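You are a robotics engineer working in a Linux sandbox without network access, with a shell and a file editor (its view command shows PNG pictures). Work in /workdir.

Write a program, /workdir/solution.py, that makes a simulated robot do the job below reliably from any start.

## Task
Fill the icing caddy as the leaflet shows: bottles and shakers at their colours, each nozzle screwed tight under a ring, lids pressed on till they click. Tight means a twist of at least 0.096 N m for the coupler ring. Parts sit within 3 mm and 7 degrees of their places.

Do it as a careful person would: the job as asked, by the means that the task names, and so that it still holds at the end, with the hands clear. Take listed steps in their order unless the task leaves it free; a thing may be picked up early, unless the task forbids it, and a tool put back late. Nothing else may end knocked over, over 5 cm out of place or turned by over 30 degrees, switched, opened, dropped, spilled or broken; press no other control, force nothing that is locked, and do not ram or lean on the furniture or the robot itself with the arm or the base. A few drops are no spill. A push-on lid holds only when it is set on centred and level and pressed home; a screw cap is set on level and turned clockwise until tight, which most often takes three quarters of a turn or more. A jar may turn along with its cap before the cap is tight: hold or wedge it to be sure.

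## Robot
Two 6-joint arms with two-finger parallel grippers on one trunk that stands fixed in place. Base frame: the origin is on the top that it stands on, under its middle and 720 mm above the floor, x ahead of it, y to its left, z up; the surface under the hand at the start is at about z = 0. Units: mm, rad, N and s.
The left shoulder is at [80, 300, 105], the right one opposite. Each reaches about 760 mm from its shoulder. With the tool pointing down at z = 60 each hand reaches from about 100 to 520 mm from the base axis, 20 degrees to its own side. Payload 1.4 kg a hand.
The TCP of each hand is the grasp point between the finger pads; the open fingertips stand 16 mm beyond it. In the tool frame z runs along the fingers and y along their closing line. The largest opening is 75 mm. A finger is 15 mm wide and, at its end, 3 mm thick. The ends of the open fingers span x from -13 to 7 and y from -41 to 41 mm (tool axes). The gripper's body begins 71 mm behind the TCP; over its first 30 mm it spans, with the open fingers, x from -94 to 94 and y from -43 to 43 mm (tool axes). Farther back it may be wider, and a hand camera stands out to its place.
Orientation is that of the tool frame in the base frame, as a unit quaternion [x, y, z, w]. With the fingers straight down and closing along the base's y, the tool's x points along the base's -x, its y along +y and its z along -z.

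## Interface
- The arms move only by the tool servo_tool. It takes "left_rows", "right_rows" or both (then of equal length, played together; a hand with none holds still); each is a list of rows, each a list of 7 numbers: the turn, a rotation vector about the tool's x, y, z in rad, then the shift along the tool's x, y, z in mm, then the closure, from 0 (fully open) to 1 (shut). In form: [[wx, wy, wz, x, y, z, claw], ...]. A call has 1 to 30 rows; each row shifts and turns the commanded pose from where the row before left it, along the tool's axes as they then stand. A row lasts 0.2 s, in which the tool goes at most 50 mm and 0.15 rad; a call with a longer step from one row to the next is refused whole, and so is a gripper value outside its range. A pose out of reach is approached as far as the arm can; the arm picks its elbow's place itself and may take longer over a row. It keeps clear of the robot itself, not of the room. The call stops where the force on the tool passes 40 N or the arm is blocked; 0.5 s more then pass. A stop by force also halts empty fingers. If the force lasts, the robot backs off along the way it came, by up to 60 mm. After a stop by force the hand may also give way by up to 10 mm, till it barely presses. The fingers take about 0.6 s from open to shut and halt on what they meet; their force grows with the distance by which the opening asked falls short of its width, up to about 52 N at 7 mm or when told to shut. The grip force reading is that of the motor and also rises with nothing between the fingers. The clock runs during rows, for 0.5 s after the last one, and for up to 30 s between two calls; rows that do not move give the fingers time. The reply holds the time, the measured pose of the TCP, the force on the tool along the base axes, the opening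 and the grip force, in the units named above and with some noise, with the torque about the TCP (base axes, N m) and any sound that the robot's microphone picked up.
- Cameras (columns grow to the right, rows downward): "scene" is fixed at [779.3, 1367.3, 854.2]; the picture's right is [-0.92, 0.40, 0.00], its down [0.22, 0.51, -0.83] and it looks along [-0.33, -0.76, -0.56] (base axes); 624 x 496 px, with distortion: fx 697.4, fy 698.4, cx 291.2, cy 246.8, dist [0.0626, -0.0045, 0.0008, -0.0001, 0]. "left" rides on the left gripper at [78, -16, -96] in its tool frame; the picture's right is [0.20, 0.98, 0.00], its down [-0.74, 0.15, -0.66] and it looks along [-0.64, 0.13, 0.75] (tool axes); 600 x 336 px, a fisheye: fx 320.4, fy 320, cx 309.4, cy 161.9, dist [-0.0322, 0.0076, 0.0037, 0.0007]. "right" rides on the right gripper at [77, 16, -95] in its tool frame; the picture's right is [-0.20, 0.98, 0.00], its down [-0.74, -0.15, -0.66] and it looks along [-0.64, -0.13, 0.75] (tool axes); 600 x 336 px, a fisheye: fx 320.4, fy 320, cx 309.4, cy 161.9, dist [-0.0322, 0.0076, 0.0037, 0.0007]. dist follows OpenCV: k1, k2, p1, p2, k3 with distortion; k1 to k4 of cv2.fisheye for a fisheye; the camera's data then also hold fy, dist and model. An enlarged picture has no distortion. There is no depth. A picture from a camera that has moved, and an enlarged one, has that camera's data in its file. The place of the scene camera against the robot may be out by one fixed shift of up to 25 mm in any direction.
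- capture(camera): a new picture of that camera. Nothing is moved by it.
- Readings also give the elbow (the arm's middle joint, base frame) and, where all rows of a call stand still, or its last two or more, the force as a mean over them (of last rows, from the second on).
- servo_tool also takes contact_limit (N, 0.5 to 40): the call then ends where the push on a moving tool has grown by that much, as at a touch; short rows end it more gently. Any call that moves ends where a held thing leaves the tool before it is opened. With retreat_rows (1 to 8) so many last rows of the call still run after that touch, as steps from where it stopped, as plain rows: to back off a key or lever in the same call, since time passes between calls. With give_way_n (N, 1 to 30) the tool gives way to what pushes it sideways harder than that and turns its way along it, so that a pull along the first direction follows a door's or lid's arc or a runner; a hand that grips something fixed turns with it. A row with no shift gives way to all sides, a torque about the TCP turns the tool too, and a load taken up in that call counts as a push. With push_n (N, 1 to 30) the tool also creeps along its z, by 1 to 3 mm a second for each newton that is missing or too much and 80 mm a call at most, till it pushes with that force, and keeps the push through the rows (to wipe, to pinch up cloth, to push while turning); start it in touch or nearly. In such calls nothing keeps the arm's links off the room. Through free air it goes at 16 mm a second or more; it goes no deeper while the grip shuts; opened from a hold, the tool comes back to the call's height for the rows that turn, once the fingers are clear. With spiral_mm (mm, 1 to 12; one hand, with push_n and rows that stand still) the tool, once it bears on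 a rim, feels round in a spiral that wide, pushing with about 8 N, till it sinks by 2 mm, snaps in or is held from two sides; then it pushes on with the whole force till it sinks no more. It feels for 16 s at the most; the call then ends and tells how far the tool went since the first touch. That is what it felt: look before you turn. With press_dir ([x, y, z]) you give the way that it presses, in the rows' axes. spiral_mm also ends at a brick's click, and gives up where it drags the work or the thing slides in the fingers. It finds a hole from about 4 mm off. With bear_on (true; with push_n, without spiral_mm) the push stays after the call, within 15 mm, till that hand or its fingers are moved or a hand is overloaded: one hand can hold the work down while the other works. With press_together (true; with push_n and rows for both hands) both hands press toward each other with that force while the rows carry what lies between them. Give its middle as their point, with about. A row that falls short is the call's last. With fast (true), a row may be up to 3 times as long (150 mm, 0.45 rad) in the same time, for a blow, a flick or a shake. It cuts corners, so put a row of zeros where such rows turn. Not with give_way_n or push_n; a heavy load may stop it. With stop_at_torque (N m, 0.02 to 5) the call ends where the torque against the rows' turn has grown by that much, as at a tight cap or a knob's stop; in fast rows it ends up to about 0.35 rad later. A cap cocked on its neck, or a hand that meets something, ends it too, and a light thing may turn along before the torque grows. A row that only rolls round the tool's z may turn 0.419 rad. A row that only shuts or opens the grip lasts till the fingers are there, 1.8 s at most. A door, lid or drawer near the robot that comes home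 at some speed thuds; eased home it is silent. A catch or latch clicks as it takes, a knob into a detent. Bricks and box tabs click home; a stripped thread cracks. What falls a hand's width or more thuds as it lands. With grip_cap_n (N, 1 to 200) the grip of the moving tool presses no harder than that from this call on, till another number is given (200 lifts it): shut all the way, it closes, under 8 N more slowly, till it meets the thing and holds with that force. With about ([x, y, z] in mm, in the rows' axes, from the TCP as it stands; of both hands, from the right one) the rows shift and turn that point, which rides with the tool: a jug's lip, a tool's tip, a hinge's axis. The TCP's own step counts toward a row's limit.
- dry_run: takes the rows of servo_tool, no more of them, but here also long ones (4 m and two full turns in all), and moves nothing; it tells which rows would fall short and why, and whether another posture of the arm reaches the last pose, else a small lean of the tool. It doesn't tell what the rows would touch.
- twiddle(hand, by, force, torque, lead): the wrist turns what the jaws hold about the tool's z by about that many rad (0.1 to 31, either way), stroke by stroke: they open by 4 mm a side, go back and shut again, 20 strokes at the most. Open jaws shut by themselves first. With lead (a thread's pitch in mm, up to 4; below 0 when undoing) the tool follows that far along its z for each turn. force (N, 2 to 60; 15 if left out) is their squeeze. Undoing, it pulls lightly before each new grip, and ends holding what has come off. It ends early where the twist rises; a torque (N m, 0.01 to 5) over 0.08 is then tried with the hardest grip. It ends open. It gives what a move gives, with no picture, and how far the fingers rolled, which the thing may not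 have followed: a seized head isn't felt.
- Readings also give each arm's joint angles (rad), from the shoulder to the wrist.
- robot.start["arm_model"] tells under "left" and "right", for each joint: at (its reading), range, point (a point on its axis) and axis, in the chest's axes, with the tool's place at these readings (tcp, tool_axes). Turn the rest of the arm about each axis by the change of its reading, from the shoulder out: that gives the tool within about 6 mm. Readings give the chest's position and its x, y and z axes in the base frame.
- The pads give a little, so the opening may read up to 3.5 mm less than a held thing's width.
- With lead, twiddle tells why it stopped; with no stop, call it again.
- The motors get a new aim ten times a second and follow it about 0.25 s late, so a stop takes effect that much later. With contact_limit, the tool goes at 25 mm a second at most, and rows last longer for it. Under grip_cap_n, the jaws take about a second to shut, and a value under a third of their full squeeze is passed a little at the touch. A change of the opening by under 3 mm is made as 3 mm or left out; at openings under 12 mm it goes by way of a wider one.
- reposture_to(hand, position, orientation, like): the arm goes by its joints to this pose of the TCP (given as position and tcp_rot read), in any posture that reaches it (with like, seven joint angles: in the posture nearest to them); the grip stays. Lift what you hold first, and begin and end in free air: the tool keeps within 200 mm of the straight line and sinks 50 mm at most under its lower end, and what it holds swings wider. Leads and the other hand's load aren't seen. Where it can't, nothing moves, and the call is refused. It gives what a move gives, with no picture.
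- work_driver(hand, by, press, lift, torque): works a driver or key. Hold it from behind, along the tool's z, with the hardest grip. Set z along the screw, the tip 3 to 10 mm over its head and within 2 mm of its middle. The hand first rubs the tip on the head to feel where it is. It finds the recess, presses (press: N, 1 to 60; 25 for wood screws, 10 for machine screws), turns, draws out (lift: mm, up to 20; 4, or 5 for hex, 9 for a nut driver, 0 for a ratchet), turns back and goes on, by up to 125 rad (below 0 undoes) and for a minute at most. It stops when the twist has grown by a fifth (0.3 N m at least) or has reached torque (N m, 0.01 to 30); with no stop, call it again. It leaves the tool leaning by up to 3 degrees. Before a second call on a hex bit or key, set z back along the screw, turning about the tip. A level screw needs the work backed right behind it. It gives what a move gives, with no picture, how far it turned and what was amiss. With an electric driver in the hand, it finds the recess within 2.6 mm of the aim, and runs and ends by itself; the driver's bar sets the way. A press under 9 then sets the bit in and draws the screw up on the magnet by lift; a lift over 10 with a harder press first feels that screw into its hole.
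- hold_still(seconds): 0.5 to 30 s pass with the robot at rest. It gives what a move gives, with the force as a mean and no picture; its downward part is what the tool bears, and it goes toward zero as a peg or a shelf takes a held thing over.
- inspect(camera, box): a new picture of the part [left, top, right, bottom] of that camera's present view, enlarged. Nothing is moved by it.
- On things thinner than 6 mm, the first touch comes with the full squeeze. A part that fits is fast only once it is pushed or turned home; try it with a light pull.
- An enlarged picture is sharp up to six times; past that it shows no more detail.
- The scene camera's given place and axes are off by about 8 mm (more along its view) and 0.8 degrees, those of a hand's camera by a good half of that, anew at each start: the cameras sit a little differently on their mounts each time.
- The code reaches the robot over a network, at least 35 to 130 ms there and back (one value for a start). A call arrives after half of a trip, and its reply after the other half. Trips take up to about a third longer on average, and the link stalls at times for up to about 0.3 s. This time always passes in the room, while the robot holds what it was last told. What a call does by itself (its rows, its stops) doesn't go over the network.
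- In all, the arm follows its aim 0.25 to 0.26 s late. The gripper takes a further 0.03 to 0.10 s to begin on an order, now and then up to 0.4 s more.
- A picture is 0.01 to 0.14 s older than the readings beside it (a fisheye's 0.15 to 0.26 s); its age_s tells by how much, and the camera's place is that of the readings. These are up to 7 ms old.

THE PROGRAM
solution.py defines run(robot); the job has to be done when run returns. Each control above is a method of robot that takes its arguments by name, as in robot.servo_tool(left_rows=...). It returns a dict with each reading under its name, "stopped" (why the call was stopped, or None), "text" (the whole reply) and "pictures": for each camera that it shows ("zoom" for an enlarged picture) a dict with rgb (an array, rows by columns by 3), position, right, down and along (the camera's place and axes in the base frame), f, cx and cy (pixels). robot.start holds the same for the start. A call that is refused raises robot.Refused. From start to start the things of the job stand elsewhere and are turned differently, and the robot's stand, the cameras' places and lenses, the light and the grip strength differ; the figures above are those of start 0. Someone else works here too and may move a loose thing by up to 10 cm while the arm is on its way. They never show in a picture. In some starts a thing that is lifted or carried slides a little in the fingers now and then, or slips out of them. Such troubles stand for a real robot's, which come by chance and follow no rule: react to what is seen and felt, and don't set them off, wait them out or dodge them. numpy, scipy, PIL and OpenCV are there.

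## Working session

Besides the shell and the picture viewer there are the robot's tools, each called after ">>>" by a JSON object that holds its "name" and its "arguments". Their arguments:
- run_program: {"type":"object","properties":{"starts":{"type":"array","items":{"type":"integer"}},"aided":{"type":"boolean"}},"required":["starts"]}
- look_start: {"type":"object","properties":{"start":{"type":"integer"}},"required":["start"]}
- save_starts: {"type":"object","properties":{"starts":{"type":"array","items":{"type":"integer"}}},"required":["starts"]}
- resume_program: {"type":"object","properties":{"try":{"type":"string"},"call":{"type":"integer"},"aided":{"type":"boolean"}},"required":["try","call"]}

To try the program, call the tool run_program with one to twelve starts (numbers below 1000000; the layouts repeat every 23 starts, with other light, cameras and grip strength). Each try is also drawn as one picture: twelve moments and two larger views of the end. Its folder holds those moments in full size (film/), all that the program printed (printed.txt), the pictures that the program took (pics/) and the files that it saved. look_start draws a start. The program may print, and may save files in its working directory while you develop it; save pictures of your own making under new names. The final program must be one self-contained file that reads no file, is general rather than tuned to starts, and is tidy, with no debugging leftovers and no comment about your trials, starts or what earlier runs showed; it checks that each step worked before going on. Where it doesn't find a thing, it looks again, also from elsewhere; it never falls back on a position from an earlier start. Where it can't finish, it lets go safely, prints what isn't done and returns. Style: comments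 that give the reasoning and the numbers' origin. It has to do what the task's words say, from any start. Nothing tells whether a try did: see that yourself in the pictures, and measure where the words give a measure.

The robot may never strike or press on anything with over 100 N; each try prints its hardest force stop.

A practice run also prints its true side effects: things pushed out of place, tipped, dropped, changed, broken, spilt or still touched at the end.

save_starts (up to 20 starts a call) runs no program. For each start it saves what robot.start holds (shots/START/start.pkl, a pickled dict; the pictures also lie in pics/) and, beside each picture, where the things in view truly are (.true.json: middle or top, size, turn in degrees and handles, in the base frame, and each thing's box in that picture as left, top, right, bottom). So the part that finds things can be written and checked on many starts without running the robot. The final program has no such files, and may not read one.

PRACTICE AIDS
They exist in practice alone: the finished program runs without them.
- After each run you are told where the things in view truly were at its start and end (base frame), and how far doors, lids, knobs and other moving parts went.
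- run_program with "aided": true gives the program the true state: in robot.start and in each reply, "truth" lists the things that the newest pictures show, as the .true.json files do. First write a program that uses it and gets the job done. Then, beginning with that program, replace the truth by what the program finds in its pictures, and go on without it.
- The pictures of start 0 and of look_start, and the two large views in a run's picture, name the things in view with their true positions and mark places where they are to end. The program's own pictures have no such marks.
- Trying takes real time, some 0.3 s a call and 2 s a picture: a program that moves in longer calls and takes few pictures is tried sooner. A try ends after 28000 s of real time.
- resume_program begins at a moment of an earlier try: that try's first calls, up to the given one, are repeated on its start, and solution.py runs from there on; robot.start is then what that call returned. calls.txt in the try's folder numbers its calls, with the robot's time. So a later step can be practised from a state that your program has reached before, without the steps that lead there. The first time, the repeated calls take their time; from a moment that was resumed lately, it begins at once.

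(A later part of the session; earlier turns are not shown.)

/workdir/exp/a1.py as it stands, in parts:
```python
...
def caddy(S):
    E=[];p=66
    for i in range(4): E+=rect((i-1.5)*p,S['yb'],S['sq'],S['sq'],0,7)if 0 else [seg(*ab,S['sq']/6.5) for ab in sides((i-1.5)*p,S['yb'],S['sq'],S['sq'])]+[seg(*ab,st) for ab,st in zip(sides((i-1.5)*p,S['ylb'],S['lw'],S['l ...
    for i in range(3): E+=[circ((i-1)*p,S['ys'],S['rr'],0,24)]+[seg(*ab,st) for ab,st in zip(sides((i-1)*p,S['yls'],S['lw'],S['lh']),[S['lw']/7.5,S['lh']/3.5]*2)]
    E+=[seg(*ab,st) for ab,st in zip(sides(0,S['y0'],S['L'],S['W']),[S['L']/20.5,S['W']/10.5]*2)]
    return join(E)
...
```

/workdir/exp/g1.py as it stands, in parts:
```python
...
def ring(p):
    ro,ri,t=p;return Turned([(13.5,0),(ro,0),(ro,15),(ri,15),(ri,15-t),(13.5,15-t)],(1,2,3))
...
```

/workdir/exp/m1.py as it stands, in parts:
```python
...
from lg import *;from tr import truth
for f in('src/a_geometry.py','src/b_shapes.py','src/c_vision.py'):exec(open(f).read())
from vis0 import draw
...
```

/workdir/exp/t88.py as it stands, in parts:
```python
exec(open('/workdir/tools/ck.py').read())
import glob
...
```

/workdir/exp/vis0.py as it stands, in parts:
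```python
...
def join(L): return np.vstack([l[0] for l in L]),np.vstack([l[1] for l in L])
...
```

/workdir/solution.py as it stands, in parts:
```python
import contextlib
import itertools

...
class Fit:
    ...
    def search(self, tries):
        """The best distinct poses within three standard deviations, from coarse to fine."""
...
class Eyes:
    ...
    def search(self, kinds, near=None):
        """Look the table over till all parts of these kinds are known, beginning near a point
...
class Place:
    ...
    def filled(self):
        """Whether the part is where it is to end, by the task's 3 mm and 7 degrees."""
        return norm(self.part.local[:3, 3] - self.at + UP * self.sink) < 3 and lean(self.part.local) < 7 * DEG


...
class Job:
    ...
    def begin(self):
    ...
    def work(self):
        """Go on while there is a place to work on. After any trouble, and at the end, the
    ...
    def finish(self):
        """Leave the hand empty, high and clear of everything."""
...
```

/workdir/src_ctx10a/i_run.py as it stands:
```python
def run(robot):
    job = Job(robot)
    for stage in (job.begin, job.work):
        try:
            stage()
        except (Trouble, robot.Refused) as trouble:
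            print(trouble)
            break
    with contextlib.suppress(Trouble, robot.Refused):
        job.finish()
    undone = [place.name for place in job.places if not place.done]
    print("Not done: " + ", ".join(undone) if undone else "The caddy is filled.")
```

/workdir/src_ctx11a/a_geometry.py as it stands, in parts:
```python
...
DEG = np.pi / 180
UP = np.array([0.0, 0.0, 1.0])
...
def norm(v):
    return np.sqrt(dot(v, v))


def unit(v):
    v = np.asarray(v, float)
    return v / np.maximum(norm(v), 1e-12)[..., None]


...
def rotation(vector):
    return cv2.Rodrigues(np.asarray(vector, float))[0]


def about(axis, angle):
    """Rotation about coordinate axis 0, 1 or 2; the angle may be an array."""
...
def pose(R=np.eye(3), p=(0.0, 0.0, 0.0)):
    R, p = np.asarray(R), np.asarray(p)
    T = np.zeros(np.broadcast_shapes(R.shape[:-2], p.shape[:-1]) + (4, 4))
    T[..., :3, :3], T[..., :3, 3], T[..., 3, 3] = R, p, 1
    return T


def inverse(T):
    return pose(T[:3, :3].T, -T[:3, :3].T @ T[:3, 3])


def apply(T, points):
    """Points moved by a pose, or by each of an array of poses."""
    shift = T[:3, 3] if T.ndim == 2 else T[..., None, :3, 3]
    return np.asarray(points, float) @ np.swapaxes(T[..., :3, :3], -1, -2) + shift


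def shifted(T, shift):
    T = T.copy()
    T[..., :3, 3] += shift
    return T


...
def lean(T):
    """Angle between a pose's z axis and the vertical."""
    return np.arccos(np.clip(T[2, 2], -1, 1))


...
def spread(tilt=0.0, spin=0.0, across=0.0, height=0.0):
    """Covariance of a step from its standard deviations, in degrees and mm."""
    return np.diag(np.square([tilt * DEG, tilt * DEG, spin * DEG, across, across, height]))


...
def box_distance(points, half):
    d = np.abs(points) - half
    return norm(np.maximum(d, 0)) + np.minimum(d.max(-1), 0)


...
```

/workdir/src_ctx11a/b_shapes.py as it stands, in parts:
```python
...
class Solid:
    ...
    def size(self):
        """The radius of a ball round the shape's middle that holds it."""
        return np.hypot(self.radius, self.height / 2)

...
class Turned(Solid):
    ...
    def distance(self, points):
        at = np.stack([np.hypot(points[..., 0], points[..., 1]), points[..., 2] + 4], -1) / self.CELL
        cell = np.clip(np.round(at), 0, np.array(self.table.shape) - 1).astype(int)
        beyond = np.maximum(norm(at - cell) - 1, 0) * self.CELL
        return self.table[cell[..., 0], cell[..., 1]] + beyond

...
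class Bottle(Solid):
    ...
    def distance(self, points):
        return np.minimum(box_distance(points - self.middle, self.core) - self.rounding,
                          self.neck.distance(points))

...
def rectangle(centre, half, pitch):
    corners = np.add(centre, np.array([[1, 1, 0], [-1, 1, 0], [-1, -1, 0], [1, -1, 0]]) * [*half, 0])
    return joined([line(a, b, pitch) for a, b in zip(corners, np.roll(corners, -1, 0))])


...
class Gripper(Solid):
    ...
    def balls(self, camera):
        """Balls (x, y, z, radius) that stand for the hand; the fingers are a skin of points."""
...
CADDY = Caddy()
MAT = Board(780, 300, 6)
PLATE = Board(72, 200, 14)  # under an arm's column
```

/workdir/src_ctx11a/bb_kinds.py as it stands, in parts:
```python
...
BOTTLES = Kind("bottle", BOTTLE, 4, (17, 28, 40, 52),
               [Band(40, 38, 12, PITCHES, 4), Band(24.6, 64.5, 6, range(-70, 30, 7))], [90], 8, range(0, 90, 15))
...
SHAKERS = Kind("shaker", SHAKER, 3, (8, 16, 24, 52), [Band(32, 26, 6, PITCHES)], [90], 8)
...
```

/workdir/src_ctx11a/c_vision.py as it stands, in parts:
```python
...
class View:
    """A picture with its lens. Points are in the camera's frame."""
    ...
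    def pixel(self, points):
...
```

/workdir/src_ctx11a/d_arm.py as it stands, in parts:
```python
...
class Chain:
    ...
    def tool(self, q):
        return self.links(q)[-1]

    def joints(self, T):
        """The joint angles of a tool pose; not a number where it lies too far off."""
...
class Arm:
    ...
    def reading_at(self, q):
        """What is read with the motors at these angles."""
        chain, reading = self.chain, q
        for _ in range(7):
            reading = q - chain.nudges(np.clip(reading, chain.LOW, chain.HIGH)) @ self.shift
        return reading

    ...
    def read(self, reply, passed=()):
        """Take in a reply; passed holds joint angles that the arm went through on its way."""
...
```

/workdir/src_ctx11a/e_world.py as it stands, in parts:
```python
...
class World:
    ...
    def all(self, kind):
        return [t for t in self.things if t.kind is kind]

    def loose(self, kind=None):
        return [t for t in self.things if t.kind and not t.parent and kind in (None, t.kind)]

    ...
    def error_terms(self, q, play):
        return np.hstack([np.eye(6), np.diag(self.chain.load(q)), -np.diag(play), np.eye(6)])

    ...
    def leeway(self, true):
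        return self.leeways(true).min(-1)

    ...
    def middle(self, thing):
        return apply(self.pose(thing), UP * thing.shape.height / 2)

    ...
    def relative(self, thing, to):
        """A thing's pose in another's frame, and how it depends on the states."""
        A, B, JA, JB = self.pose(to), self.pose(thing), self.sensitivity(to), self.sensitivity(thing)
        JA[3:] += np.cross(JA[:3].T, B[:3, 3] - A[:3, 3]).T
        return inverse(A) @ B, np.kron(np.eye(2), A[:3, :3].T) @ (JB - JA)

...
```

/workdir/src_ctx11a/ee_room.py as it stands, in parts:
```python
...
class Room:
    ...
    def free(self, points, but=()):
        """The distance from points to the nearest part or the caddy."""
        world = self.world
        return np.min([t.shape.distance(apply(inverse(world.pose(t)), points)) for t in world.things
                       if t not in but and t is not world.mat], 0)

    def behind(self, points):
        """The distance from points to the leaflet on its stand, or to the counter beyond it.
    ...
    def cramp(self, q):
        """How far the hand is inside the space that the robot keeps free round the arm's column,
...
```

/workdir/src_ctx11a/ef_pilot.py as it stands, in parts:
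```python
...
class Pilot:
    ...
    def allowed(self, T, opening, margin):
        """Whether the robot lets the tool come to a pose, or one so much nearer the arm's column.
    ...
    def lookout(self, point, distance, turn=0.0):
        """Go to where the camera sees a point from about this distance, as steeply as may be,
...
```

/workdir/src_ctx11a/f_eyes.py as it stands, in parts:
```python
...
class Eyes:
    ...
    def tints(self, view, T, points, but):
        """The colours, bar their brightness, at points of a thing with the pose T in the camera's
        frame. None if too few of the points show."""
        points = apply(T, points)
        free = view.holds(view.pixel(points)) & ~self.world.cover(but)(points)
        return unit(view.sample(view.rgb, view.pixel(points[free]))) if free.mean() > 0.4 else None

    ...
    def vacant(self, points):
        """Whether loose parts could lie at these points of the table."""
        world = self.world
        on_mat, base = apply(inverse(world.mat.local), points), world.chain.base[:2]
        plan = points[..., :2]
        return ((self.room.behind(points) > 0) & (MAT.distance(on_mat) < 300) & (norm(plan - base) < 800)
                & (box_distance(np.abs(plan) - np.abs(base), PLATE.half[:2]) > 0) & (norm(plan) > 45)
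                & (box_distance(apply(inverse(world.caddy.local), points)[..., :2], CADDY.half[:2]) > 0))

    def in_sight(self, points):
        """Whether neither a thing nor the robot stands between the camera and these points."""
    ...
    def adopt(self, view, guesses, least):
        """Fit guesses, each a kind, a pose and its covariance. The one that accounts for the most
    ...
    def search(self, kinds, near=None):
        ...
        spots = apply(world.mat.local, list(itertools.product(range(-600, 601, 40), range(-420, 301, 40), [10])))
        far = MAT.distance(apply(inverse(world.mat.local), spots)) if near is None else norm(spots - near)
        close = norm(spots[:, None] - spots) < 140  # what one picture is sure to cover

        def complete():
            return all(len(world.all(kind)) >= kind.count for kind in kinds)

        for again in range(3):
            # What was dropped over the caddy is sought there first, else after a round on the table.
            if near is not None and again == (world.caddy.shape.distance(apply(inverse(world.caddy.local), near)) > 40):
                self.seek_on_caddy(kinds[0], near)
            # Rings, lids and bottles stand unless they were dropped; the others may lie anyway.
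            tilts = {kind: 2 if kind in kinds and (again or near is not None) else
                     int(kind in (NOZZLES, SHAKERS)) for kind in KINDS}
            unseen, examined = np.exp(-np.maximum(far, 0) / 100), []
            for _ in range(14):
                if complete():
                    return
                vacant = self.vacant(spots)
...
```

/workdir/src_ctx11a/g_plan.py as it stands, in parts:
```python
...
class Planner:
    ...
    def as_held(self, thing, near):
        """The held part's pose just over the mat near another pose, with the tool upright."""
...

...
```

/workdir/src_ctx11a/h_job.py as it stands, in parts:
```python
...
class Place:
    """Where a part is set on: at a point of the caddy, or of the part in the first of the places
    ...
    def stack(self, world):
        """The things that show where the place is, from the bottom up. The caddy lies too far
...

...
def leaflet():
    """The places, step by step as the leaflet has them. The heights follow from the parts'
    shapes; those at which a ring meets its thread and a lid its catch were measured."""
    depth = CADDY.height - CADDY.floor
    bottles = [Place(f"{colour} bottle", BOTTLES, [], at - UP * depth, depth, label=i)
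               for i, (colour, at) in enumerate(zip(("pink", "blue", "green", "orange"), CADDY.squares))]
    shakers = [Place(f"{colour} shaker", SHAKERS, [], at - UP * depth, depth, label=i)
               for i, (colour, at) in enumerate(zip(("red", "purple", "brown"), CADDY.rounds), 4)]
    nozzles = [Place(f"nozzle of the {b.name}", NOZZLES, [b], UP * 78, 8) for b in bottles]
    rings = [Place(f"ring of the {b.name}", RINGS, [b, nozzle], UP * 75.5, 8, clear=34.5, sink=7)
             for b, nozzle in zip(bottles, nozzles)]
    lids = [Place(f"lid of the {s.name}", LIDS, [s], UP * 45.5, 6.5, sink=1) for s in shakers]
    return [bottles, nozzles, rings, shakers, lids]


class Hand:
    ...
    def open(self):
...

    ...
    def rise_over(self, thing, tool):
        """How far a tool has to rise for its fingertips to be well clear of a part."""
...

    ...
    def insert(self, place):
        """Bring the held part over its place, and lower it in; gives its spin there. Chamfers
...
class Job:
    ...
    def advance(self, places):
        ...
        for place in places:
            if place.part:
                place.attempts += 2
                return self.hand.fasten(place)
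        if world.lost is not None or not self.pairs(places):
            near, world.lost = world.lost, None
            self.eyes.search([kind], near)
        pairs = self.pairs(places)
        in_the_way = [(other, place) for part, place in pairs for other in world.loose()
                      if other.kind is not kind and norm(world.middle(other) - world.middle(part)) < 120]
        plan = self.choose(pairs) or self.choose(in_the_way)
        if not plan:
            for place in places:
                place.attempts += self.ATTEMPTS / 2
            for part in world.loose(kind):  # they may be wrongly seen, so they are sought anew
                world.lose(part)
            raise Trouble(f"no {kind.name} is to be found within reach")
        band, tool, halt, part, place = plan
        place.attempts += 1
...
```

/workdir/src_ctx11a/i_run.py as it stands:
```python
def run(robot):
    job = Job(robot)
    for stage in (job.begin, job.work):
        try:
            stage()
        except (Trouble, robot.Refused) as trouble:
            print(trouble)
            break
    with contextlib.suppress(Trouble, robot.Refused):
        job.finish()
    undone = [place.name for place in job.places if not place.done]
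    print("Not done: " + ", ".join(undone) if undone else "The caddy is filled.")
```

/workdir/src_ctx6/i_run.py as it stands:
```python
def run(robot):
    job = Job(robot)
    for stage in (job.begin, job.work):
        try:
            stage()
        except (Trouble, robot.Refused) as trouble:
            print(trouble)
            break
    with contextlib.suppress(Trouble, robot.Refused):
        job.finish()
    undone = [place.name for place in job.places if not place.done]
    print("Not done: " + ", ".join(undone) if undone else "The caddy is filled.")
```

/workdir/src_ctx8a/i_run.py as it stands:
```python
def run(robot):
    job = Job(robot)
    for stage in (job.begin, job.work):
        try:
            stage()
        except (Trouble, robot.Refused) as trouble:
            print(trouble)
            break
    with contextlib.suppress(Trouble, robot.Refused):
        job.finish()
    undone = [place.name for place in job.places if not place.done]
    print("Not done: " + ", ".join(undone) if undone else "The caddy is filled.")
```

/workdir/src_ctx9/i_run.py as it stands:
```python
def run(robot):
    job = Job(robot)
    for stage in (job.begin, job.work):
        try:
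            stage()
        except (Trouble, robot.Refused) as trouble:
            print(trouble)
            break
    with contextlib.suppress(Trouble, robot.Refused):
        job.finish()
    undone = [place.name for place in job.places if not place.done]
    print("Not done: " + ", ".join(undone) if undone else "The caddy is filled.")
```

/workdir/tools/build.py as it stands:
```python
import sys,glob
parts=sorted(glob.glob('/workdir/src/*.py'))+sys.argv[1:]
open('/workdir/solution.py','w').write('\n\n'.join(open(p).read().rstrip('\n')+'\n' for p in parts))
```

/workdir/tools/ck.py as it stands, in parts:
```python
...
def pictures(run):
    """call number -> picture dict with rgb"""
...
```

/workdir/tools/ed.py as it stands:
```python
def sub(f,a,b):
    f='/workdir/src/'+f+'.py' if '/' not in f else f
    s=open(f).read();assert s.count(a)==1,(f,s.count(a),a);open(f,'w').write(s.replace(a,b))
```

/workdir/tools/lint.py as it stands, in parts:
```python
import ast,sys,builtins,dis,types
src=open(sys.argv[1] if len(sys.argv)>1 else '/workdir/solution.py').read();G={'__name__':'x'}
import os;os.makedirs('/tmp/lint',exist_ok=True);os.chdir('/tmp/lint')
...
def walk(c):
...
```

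```bash
cd /workdir; awk 'length>104 {print FILENAME":"FNR": "$0}' src/*.py | grep -v 'log("' | sed 's/src\///'
```

```text
bb_kinds.py:40:                [Band(40, 38, 12, PITCHES, 4), Band(24.6, 64.5, 6, range(-70, 30, 7))], [90], 8, range(0, 90, 15))
d_arm.py:63:         return np.stack(np.broadcast_arrays(swing, shoulder, elbow, pitch - shoulder - elbow, yaw, roll), -1)
d_arm.py:73:         axes = self.tilt @ UP, across, across, across, np.cross(across, unit(yaw - pitch)), T[..., :3, 2]
d_arm.py:140:         return self.chain.tool(np.clip(self.reading_at(q), self.chain.LOW + 0.004, self.chain.HIGH - 0.004))
e_world.py:26:                     [0.06, 0.05, 0.05, 0.1, 0.1, 0.15], [0.12, 0.14, 0.16, 0.22, 0.2, 0.25], 0.3, 0.9] * DEG
e_world.py:87:         return shifted(T, UP * (floor - under[:, 2].min())), spread(tilt, 10, across, 2 if edge else 0.3)
e_world.py:105:         return q + self.error_terms(q, self.arm.play if play is None else play) @ self.errors[self.JOINTS]
e_world.py:120:         left[:, 2] = np.minimum(left[:, 2], (reading[:, 2] - Chain.CROOK) / 2 - np.abs(q - reading)[:, 2])
e_world.py:164:         self.chain.tilt, self.arm.shift = rotation([*self.errors[self.TILT], 0]), self.errors[self.SHIFT]
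e_world.py:198:                     covered[near] |= (gap < np.minimum(0.2 * (length[near, None] - at) - 0.8, 1.5)).any(1)
ee_room.py:18:         self.rods = [(UP * -40, UP * 25, 47), (UP * 25, UP * 70, 38), (UP * 70, np.array([-165, 0, 600]), 22),
ef_pilot.py:76:         return self.move(([self.world.motor_joints(above, way)], 0.3), ([self.world.motor_joints(q, way)], 0.1))
f_eyes.py:164:             T, patch = self.world.relative(caddy, self.world.camera)[0], rectangle(UP * 0, (10, 2.5), 3)[0]
f_eyes.py:189:         return ((self.room.behind(points) > 0) & (MAT.distance(on_mat) < 300) & (norm(plan - base) < 800)
f_eyes.py:191:                 & (box_distance(apply(inverse(world.caddy.local), points)[..., :2], CADDY.half[:2]) > 0))
f_eyes.py:207:         strip = apply(world.mat.local, [[(x, 170 + 0.53 * z, z) for z in (15, 25, 35)] for x in Room.ALONG])
f_eyes.py:237:                 best = scan(coarse, camera, kind.shape, rests, 2 + size // 100, [coarse.pixel(at)], size)
f_eyes.py:240:         return self.adopt(View(picture), [(kind, *world.resting(kind, T, 2)) for _, kind, T in guesses[:7]], least)
f_eyes.py:249:             if self.room.free(middle) < 3 or any(norm(middle - world.middle(t)) < 18 for t in world.loose()):
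f_eyes.py:313:                 best = scan(coarse, world.pose(world.camera), kind.shape, rests, 3, tiles, coarse.size[0] // 4)
f_eyes.py:314:                 score, _ = self.adopt(fine, [(kind, T, spread(7, 10, 3, 6)) for _, T in best], self.SEEN)
f_eyes.py:322:             if np.mean(self.room.paper[np.abs(Room.ALONG - x) < 110] != 0) < 0.6 and self.pilot.lookout(point, 380):
f_eyes.py:342:         spots = apply(world.mat.local, list(itertools.product(range(-600, 601, 40), range(-420, 301, 40), [10])))
f_eyes.py:343:         far = MAT.distance(apply(inverse(world.mat.local), spots)) if near is None else norm(spots - near)
f_eyes.py:351:             if near is not None and again == (world.caddy.shape.distance(apply(inverse(world.caddy.local), near)) > 40):
g_plan.py:26:         leeway = np.min([self.world.leeway(self.chain.joints(shifted(poses, UP * z))) for z in {0, rise}], 0)
g_plan.py:35:             risks = (8 * np.exp(-beside / 4) + 3 * np.exp(-below / 1.5) + 6 * np.exp(self.room.cramp(q) / 10)
g_plan.py:36:                      + raised / 2 + 0.1 / np.maximum(leeway, 0.035) + 100 * np.maximum(0.035 - leeway, 0))
g_plan.py:66:         upright = self.chain.joints(pose(about(2, bearing(out.T) + np.pi / 2) @ about(1, np.pi), spots + UP * 60))
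g_plan.py:67:         cost = (np.abs(norm(out) - 390) / 60 + 5 * (world.leeway(upright) < 0.05) - free / 15 + 50 * (free < 35)
g_plan.py:79:                     yield [shifted(T, spot - apply(T, UP * kind.shape.height / 2) * [1, 1, 0]) for T in poses]
g_plan.py:85:         lowest = min(apply(tool @ thing.local, thing.shape.skin)[:, 2].min(), tool[2, 3] - Gripper.TIP - 3)
g_plan.py:126:         runs = [list(run) for room, run in itertools.groupby(range(len(able)), able.__getitem__) if room]
g_plan.py:136:         cost = self.costs(poses @ inverse(thing.local), self.pilot.balls(band.opening), [thing], rise, True)
h_job.py:37:         return norm(self.part.local[:3, 3] - self.at + UP * self.sink) < 3 and lean(self.part.local) < 7 * DEG
h_job.py:45:                for i, (colour, at) in enumerate(zip(("pink", "blue", "green", "orange"), CADDY.squares))]
h_job.py:184:         for T in [*planned, *poses] + [self.planner.as_held(thing, T) for T in poses[::len(poses) // 3]]:
h_job.py:258:             return pose(world.pose(ring.parent)[:3, :3] @ about(2, -turn), world.pose(ring)[:3, 3]) @ grasp
h_job.py:379:         parts = [part for part in self.world.all(places[0].kind) if part.parent in (None, self.world.hand)]
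h_job.py:397:                 if cost < most and all(self.pilot.allowed(shifted(tool, UP * rise), band.opening, margin)
h_job.py:415:                       if other.kind is not kind and norm(world.middle(other) - world.middle(part)) < 120]
```

```bash
cd /workdir; cat > /tmp/e2.py <<'E'
import sys,ast,glob;sys.path.insert(0,'/workdir/tools')
from ed import sub
before={f:ast.dump(ast.parse(open(f).read())) for f in glob.glob('/workdir/src/*.py')}
def w(f,old,new):sub(f,old,new)
w('bb_kinds','range(-70, 30, 7))], [90], 8, range(0, 90, 15))','range(-70, 30, 7))],\n               [90], 8, range(0, 90, 15))')
w('d_arm','np.stack(np.broadcast_arrays(swing, shoulder, elbow, pitch - shoulder - elbow, yaw, roll), -1)','np.stack(\n            np.broadcast_arrays(swing, shoulder, elbow, pitch - shoulder - elbow, yaw, roll), -1)')
w('d_arm','axes = self.tilt @ UP, across, across, across, np.cross(across, unit(yaw - pitch)), T[..., :3, 2]','axes = (self.tilt @ UP, across, across, across,\n                np.cross(across, unit(yaw - pitch)), T[..., :3, 2])')
w('d_arm','self.chain.tool(np.clip(self.reading_at(q), self.chain.LOW','self.chain.tool(\n            np.clip(self.reading_at(q), self.chain.LOW')
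w('e_world','[0.12, 0.14, 0.16, 0.22, 0.2, 0.25], 0.3, 0.9] * DEG','[0.12, 0.14, 0.16, 0.22, 0.2, 0.25],\n                    0.3, 0.9] * DEG')
w('e_world','return shifted(T, UP * (floor - under[:, 2].min())), spread(tilt, 10, across, 2 if edge else 0.3)','return (shifted(T, UP * (floor - under[:, 2].min())),\n                spread(tilt, 10, across, 2 if edge else 0.3))')
w('e_world','left[:, 2] = np.minimum(left[:, 2], (reading','left[:, 2] = np.minimum(left[:, 2],\n                                (reading')
w('ee_room','(UP * 25, UP * 70, 38), (UP * 70,','(UP * 25, UP * 70, 38),\n                     (UP * 70,')
w('ef_pilot','way)], 0.3), ([self.world','way)], 0.3),\n                         ([self.world')
w('f_eyes','''((self.room.behind(points) > 0) & (MAT.distance(on_mat) < 300) & (norm(plan - base) < 800)
                & (box_distance(np.abs(plan) - np.abs(base), PLATE.half[:2]) > 0) & (norm(plan) > 45)
''','''((self.room.behind(points) > 0) & (MAT.distance(on_mat) < 300)
                & (norm(plan - base) < 800)
                & (box_distance(np.abs(plan) - np.abs(base), PLATE.half[:2]) > 0) & (norm(plan) > 45)
''')
w('f_eyes','strip = apply(world.mat.local, [[(x,','strip = apply(world.mat.local,\n                      [[(x,')
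w('f_eyes','rests, 2 + size // 100, [coarse.pixel(at)], size)','rests, 2 + size // 100,\n                            [coarse.pixel(at)], size)')
w('f_eyes','return self.adopt(View(picture), [(kind,','return self.adopt(View(picture),\n                          [(kind,')
w('f_eyes','''if self.room.free(middle) < 3 or any(norm(middle - world.middle(t)) < 18 for t in world.loose()):''','''if (self.room.free(middle) < 3
                    or any(norm(middle - world.middle(t)) < 18 for t in world.loose())):''')
w('f_eyes','kind.shape, rests, 3, tiles, coarse.size[0] // 4)','kind.shape, rests, 3,\n                            tiles, coarse.size[0] // 4)')
w('f_eyes','score, _ = self.adopt(fine, [(kind,','score, _ = self.adopt(\n                    fine, [(kind,')
w('f_eyes','if np.mean(self.room.paper[np.abs(Room.ALONG - x) < 110] != 0) < 0.6 and self.pilot.lookout(point, 380):','if (np.mean(self.room.paper[np.abs(Room.ALONG - x) < 110] != 0) < 0.6\n                    and self.pilot.lookout(point, 380)):')
w('f_eyes','list(itertools.product(range(-600, 601, 40),','list(itertools.product(\n            range(-600, 601, 40),')
w('g_plan','leeway = np.min([self.world.leeway(self.chain.joints(shifted(poses, UP * z))) for z','leeway = np.min([self.world.leeway(self.chain.joints(shifted(poses, UP * z)))\n                         for z')
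w('g_plan','''3 * np.exp(-below / 1.5) + 6 * np.exp(self.room.cramp(q) / 10)
                     + raised / 2 + 0.1''','''3 * np.exp(-below / 1.5)
                     + 6 * np.exp(self.room.cramp(q) / 10) + raised / 2
                     + 0.1''')
w('g_plan','upright = self.chain.joints(pose(about','upright = self.chain.joints(\n            pose(about')
w('g_plan','''< 0.05) - free / 15 + 50 * (free < 35)
                + norm(''','''< 0.05)
                - free / 15 + 50 * (free < 35) + norm(''')
w('g_plan','* [1, 1, 0]) for T in poses]','* [1, 1, 0])\n                           for T in poses]')
w('g_plan','[:, 2].min(), tool[2, 3] - Gripper','[:, 2].min(),\n                     tool[2, 3] - Gripper')
w('g_plan','able.__getitem__) if room]','able.__getitem__)\n                if room]')
w('g_plan','self.pilot.balls(band.opening), [thing], rise, True)','self.pilot.balls(band.opening),\n                          [thing], rise, True)')
w('h_job','return norm(self.part.local[:3, 3] - self.at + UP * self.sink) < 3 and lean(self.part.local) < 7 * DEG','return (norm(self.part.local[:3, 3] - self.at + UP * self.sink) < 3\n                and lean(self.part.local) < 7 * DEG)')
w('h_job','parts = [part for part in self.world.all(places[0].kind) if','parts = [part for part in self.world.all(places[0].kind)\n                 if')
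for f in before:assert before[f]==ast.dump(ast.parse(open(f).read())),f
# small rewrites
w('e_world','''        return q + self.error_terms(q, self.arm.play if play is None else play) @ self.errors[self.JOINTS]
''','''        play = self.arm.play if play is None else play
        return q + self.error_terms(q, play) @ self.errors[self.JOINTS]
''')
w('e_world','''        self.chain.tilt, self.arm.shift = rotation([*self.errors[self.TILT], 0]), self.errors[self.SHIFT]
''','''        self.chain.tilt = rotation([*self.errors[self.TILT], 0])
        self.arm.shift = self.errors[self.SHIFT]
''')
w('e_world','''                    covered[near] |= (gap < np.minimum(0.2 * (length[near, None] - at) - 0.8, 1.5)).any(1)
''','''                    margin = np.minimum(0.2 * (length[near, None] - at) - 0.8, 1.5)
                    covered[near] |= (gap < margin).any(1)
''')
w('f_eyes','''            T, patch = self.world.relative(caddy, self.world.camera)[0], rectangle(UP * 0, (10, 2.5), 3)[0]
            patches = [self.tints(view, T, at + patch, [caddy])
''','''            T = self.world.relative(caddy, self.world.camera)[0]
            patches = [self.tints(view, T, rectangle(at, (10, 2.5), 3)[0], [caddy])
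''')
w('f_eyes','''        on_mat, base = apply(inverse(world.mat.local), points), world.chain.base[:2]
        plan = points[..., :2]
        return ((self.room.behind(points) > 0) & (MAT.distance(on_mat) < 300)
                & (norm(plan - base) < 800)
                & (box_distance(np.abs(plan) - np.abs(base), PLATE.half[:2]) > 0) & (norm(plan) > 45)
                & (box_distance(apply(inverse(world.caddy.local), points)[..., :2], CADDY.half[:2]) > 0))
''','''        on_mat, on_caddy = (apply(inverse(thing.local), points) for thing in (world.mat, world.caddy))
        plan, base = points[..., :2], world.chain.base[:2]
        return ((self.room.behind(points) > 0) & (MAT.distance(on_mat) < 300)
                & (norm(plan - base) < 800) & (norm(plan) > 45)
                & (box_distance(np.abs(plan) - np.abs(base), PLATE.half[:2]) > 0)
                & (box_distance(on_caddy[..., :2], CADDY.half[:2]) > 0))
''')
w('f_eyes','''        far = MAT.distance(apply(inverse(world.mat.local), spots)) if near is None else norm(spots - near)
''','''        far, caddy_round = MAT.distance(apply(inverse(world.mat.local), spots)), None
        if near is not None:
            far = norm(spots - near)
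            # What was dropped over the caddy is sought there first, else after a round on the table.
            caddy_round = int(CADDY.distance(apply(inverse(world.caddy.local), near)) > 40)
''')
w('f_eyes','''            # What was dropped over the caddy is sought there first, else after a round on the table.
            if near is not None and again == (world.caddy.shape.distance(apply(inverse(world.caddy.local), near)) > 40):
''','''            if again == caddy_round:
''')
w('h_job','''    bottles = [Place(f"{colour} bottle", BOTTLES, [], at - UP * depth, depth, label=i)
               for i, (colour, at) in enumerate(zip(("pink", "blue", "green", "orange"), CADDY.squares))]
    shakers = [Place(f"{colour} shaker", SHAKERS, [], at - UP * depth, depth, label=i)
               for i, (colour, at) in enumerate(zip(("red", "purple", "brown"), CADDY.rounds), 4)]
''','''    bottles = [Place(f"bottle in square pocket {i + 1}", BOTTLES, [], at - UP * depth, depth, label=i)
               for i, at in enumerate(CADDY.squares)]
    shakers = [Place(f"shaker in round pocket {i + 1}", SHAKERS, [], at - UP * depth, depth, label=4 + i)
               for i, at in enumerate(CADDY.rounds)]
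''') if 0 else w('h_job','''    bottles = [Place(f"{colour} bottle", BOTTLES, [], at - UP * depth, depth, label=i)
               for i, (colour, at) in enumerate(zip(("pink", "blue", "green", "orange"), CADDY.squares))]
    shakers = [Place(f"{colour} shaker", SHAKERS, [], at - UP * depth, depth, label=i)
               for i, (colour, at) in enumerate(zip(("red", "purple", "brown"), CADDY.rounds), 4)]
''','''    # The names only serve the report; parts are matched to the labels' colours as they are seen.
    colours = "pink", "blue", "green", "orange", "red", "purple", "brown"
    bottles = [Place(f"{colours[i]} bottle", BOTTLES, [], at - UP * depth, depth, label=i)
               for i, at in enumerate(CADDY.squares)]
    shakers = [Place(f"{colours[i]} shaker", SHAKERS, [], at - UP * depth, depth, label=i)
               for i, at in enumerate(CADDY.rounds, len(bottles))]
''')
w('h_job','''        for T in [*planned, *poses] + [self.planner.as_held(thing, T) for T in poses[::len(poses) // 3]]:
''','''        poses += [self.planner.as_held(thing, T) for T in poses[::len(poses) // 3]]
        for T in [*planned, *poses]:
''')
w('h_job','''            return pose(world.pose(ring.parent)[:3, :3] @ about(2, -turn), world.pose(ring)[:3, 3]) @ grasp
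''','''            R = world.pose(ring.parent)[:3, :3] @ about(2, -turn)
            return pose(R, world.pose(ring)[:3, 3]) @ grasp
''')
w('h_job','''                if cost < most and all(self.pilot.allowed(shifted(tool, UP * rise), band.opening, margin)
                                       for rise in (0, self.hand.rise_over(part, tool))):
''','''                tools = tool, shifted(tool, UP * self.hand.rise_over(part, tool))
                if cost < most and all(self.pilot.allowed(T, band.opening, margin) for T in tools):
''')
w('h_job','''        in_the_way = [(other, place) for part, place in pairs for other in world.loose()
                      if other.kind is not kind and norm(world.middle(other) - world.middle(part)) < 120]
''','''        others = [thing for thing in world.loose() if thing.kind is not kind]
        in_the_way = [(other, place) for part, place in pairs for other in others
                      if norm(world.middle(other) - world.middle(part)) < 120]
''')
E
python3 /tmp/e2.py; awk 'length>104 {print FILENAME":"FNR": "$0}' src/*.py; grep -n "log(" src/*.py | grep -v '^[^:]*:[0-9]*: *log(' 
```

```text
src/c_vision.py:22:    return np.exp(np.log(means + 0.05) @ np.sqrt(counts) / np.sqrt(counts).sum()) - 0.05
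src/c_vision.py:41:        self.image = cv2.GaussianBlur(100 * np.log(self.rgb + 40), (0, 0), 0.8)
src/ef_pilot.py:105:        cost = ((zenith / 0.5) ** 2 + 3 * np.abs(np.log(far / distance)) + 0.3 * norm(q - self.here())
```

```bash
cd /workdir; cat > /tmp/e3.py <<'E'
import sys;sys.path.insert(0,'/workdir/tools')
from ed import sub
sub('a_geometry','''import contextlib
''','''"""Fills the icing caddy in the leaflet's order: bottles, nozzles, rings, shakers, lids.

The arm on the work's side does it all, and sees with the camera on its hand. Things are found by
fitting their outlines to the edges in enlarged pictures. The arm's readings are some degrees off,
so one Kalman filter keeps the arm's errors together with the poses of all things, and each grasp
and each fit is lined up by eye. A part that lies, or stands too far off, is first set down on the
mat. Rings are turned till the twist is there, and lids are pressed till they click. After any
trouble the hand gets clear, the caddy is looked over, and what is missing is sought anew.
"""
import contextlib
''')
open('/workdir/src/i_run.py','w').write('''def run(robot):
    job = Job(robot)
    try:
        job.begin()
        job.work()
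    except Exception as trouble:  # whatever went wrong, the hand is to be left empty and clear
        print(trouble)
    try:
        job.finish()
    except (Trouble, robot.Refused) as trouble:
        print(trouble)
    undone = [place.name for place in job.places if not (place.done and place.part in job.world.things)]
    print("Not done: " + ", ".join(undone) if undone else "The caddy is filled.")
''')
E
python3 /tmp/e3.py; cat > tools/final.py <<'E'
import glob,re,ast
text='\n\n'.join(open(p).read().rstrip('\n')+'\n' for p in sorted(glob.glob('/workdir/src/*.py')))
text=re.sub(r'(?m)^ *log\(.*\)\n','',text)
ast.parse(text);assert not re.search(r'(?<![.\w])log\(',text)
open('/workdir/solution.py','w').write(text);print(text.count('\n'),'lines, longest',max(map(len,text.split('\n'))))
E
python3 tools/final.py; python3 tools/lint.py; python3 -m pyflakes solution.py 2>&1 | head; grep -n "open(\|pickle\|import " solution.py; head -5 runs/040_start115/calls.txt | cut -c1-250; grep -n -B2 -A2 "^$" solution.py | grep -c "^$"
```

```text
2382 lines, longest 104
unused []
python3.13: No module named pyflakes
10:import contextlib
11:import itertools
13:import cv2
14:import numpy as np
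15:from scipy.ndimage import gaussian_filter1d, minimum_filter
16:from scipy.optimize import linear_sum_assignment
17:from scipy.spatial.transform import Rotation
2033:    def open(self):
2040:        self.open()
2166:            self.open()
1 2.6 s servo_tool
2 2.6 s inspect
3 7.0 s servo_tool
4 8.1 s servo_tool
5 8.2 s inspect
0
```

```bash
cd /workdir; python3 - <<'E'
import ast
t=ast.parse(open('solution.py').read())
for f in ast.walk(t):
    if isinstance(f,ast.FunctionDef):
        st={n.id for n in ast.walk(f) if isinstance(n,ast.Name) and isinstance(n.ctx,ast.Store)}|{a.arg for a in f.args.args}
        ld={n.id for n in ast.walk(f) if isinstance(n,ast.Name) and isinstance(n.ctx,ast.Load)}
        u=st-ld-{'_','self'}
        if u:print(f.name,u)
E
grep -n -i "trial\|start [0-9]\|earlier\| run \|layout\|debug\|TODO" solution.py; cp -r src src_ctx11b; cp solution.py final_a.py
```

```text
outline {'eye'}
outline {'eye'}
1569:        """Points over the table round which edges run every way, the plainest first. Parts come
1867:        runs = [list(run) for room, run in itertools.groupby(range(len(able)), able.__getitem__)
1869:        run = max(runs, key=len, default=[])
1871:            run = np.flatnonzero((q[:, 5] > 1.2) & (self.world.leeways(q)[:, 5] > 0.05))
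```

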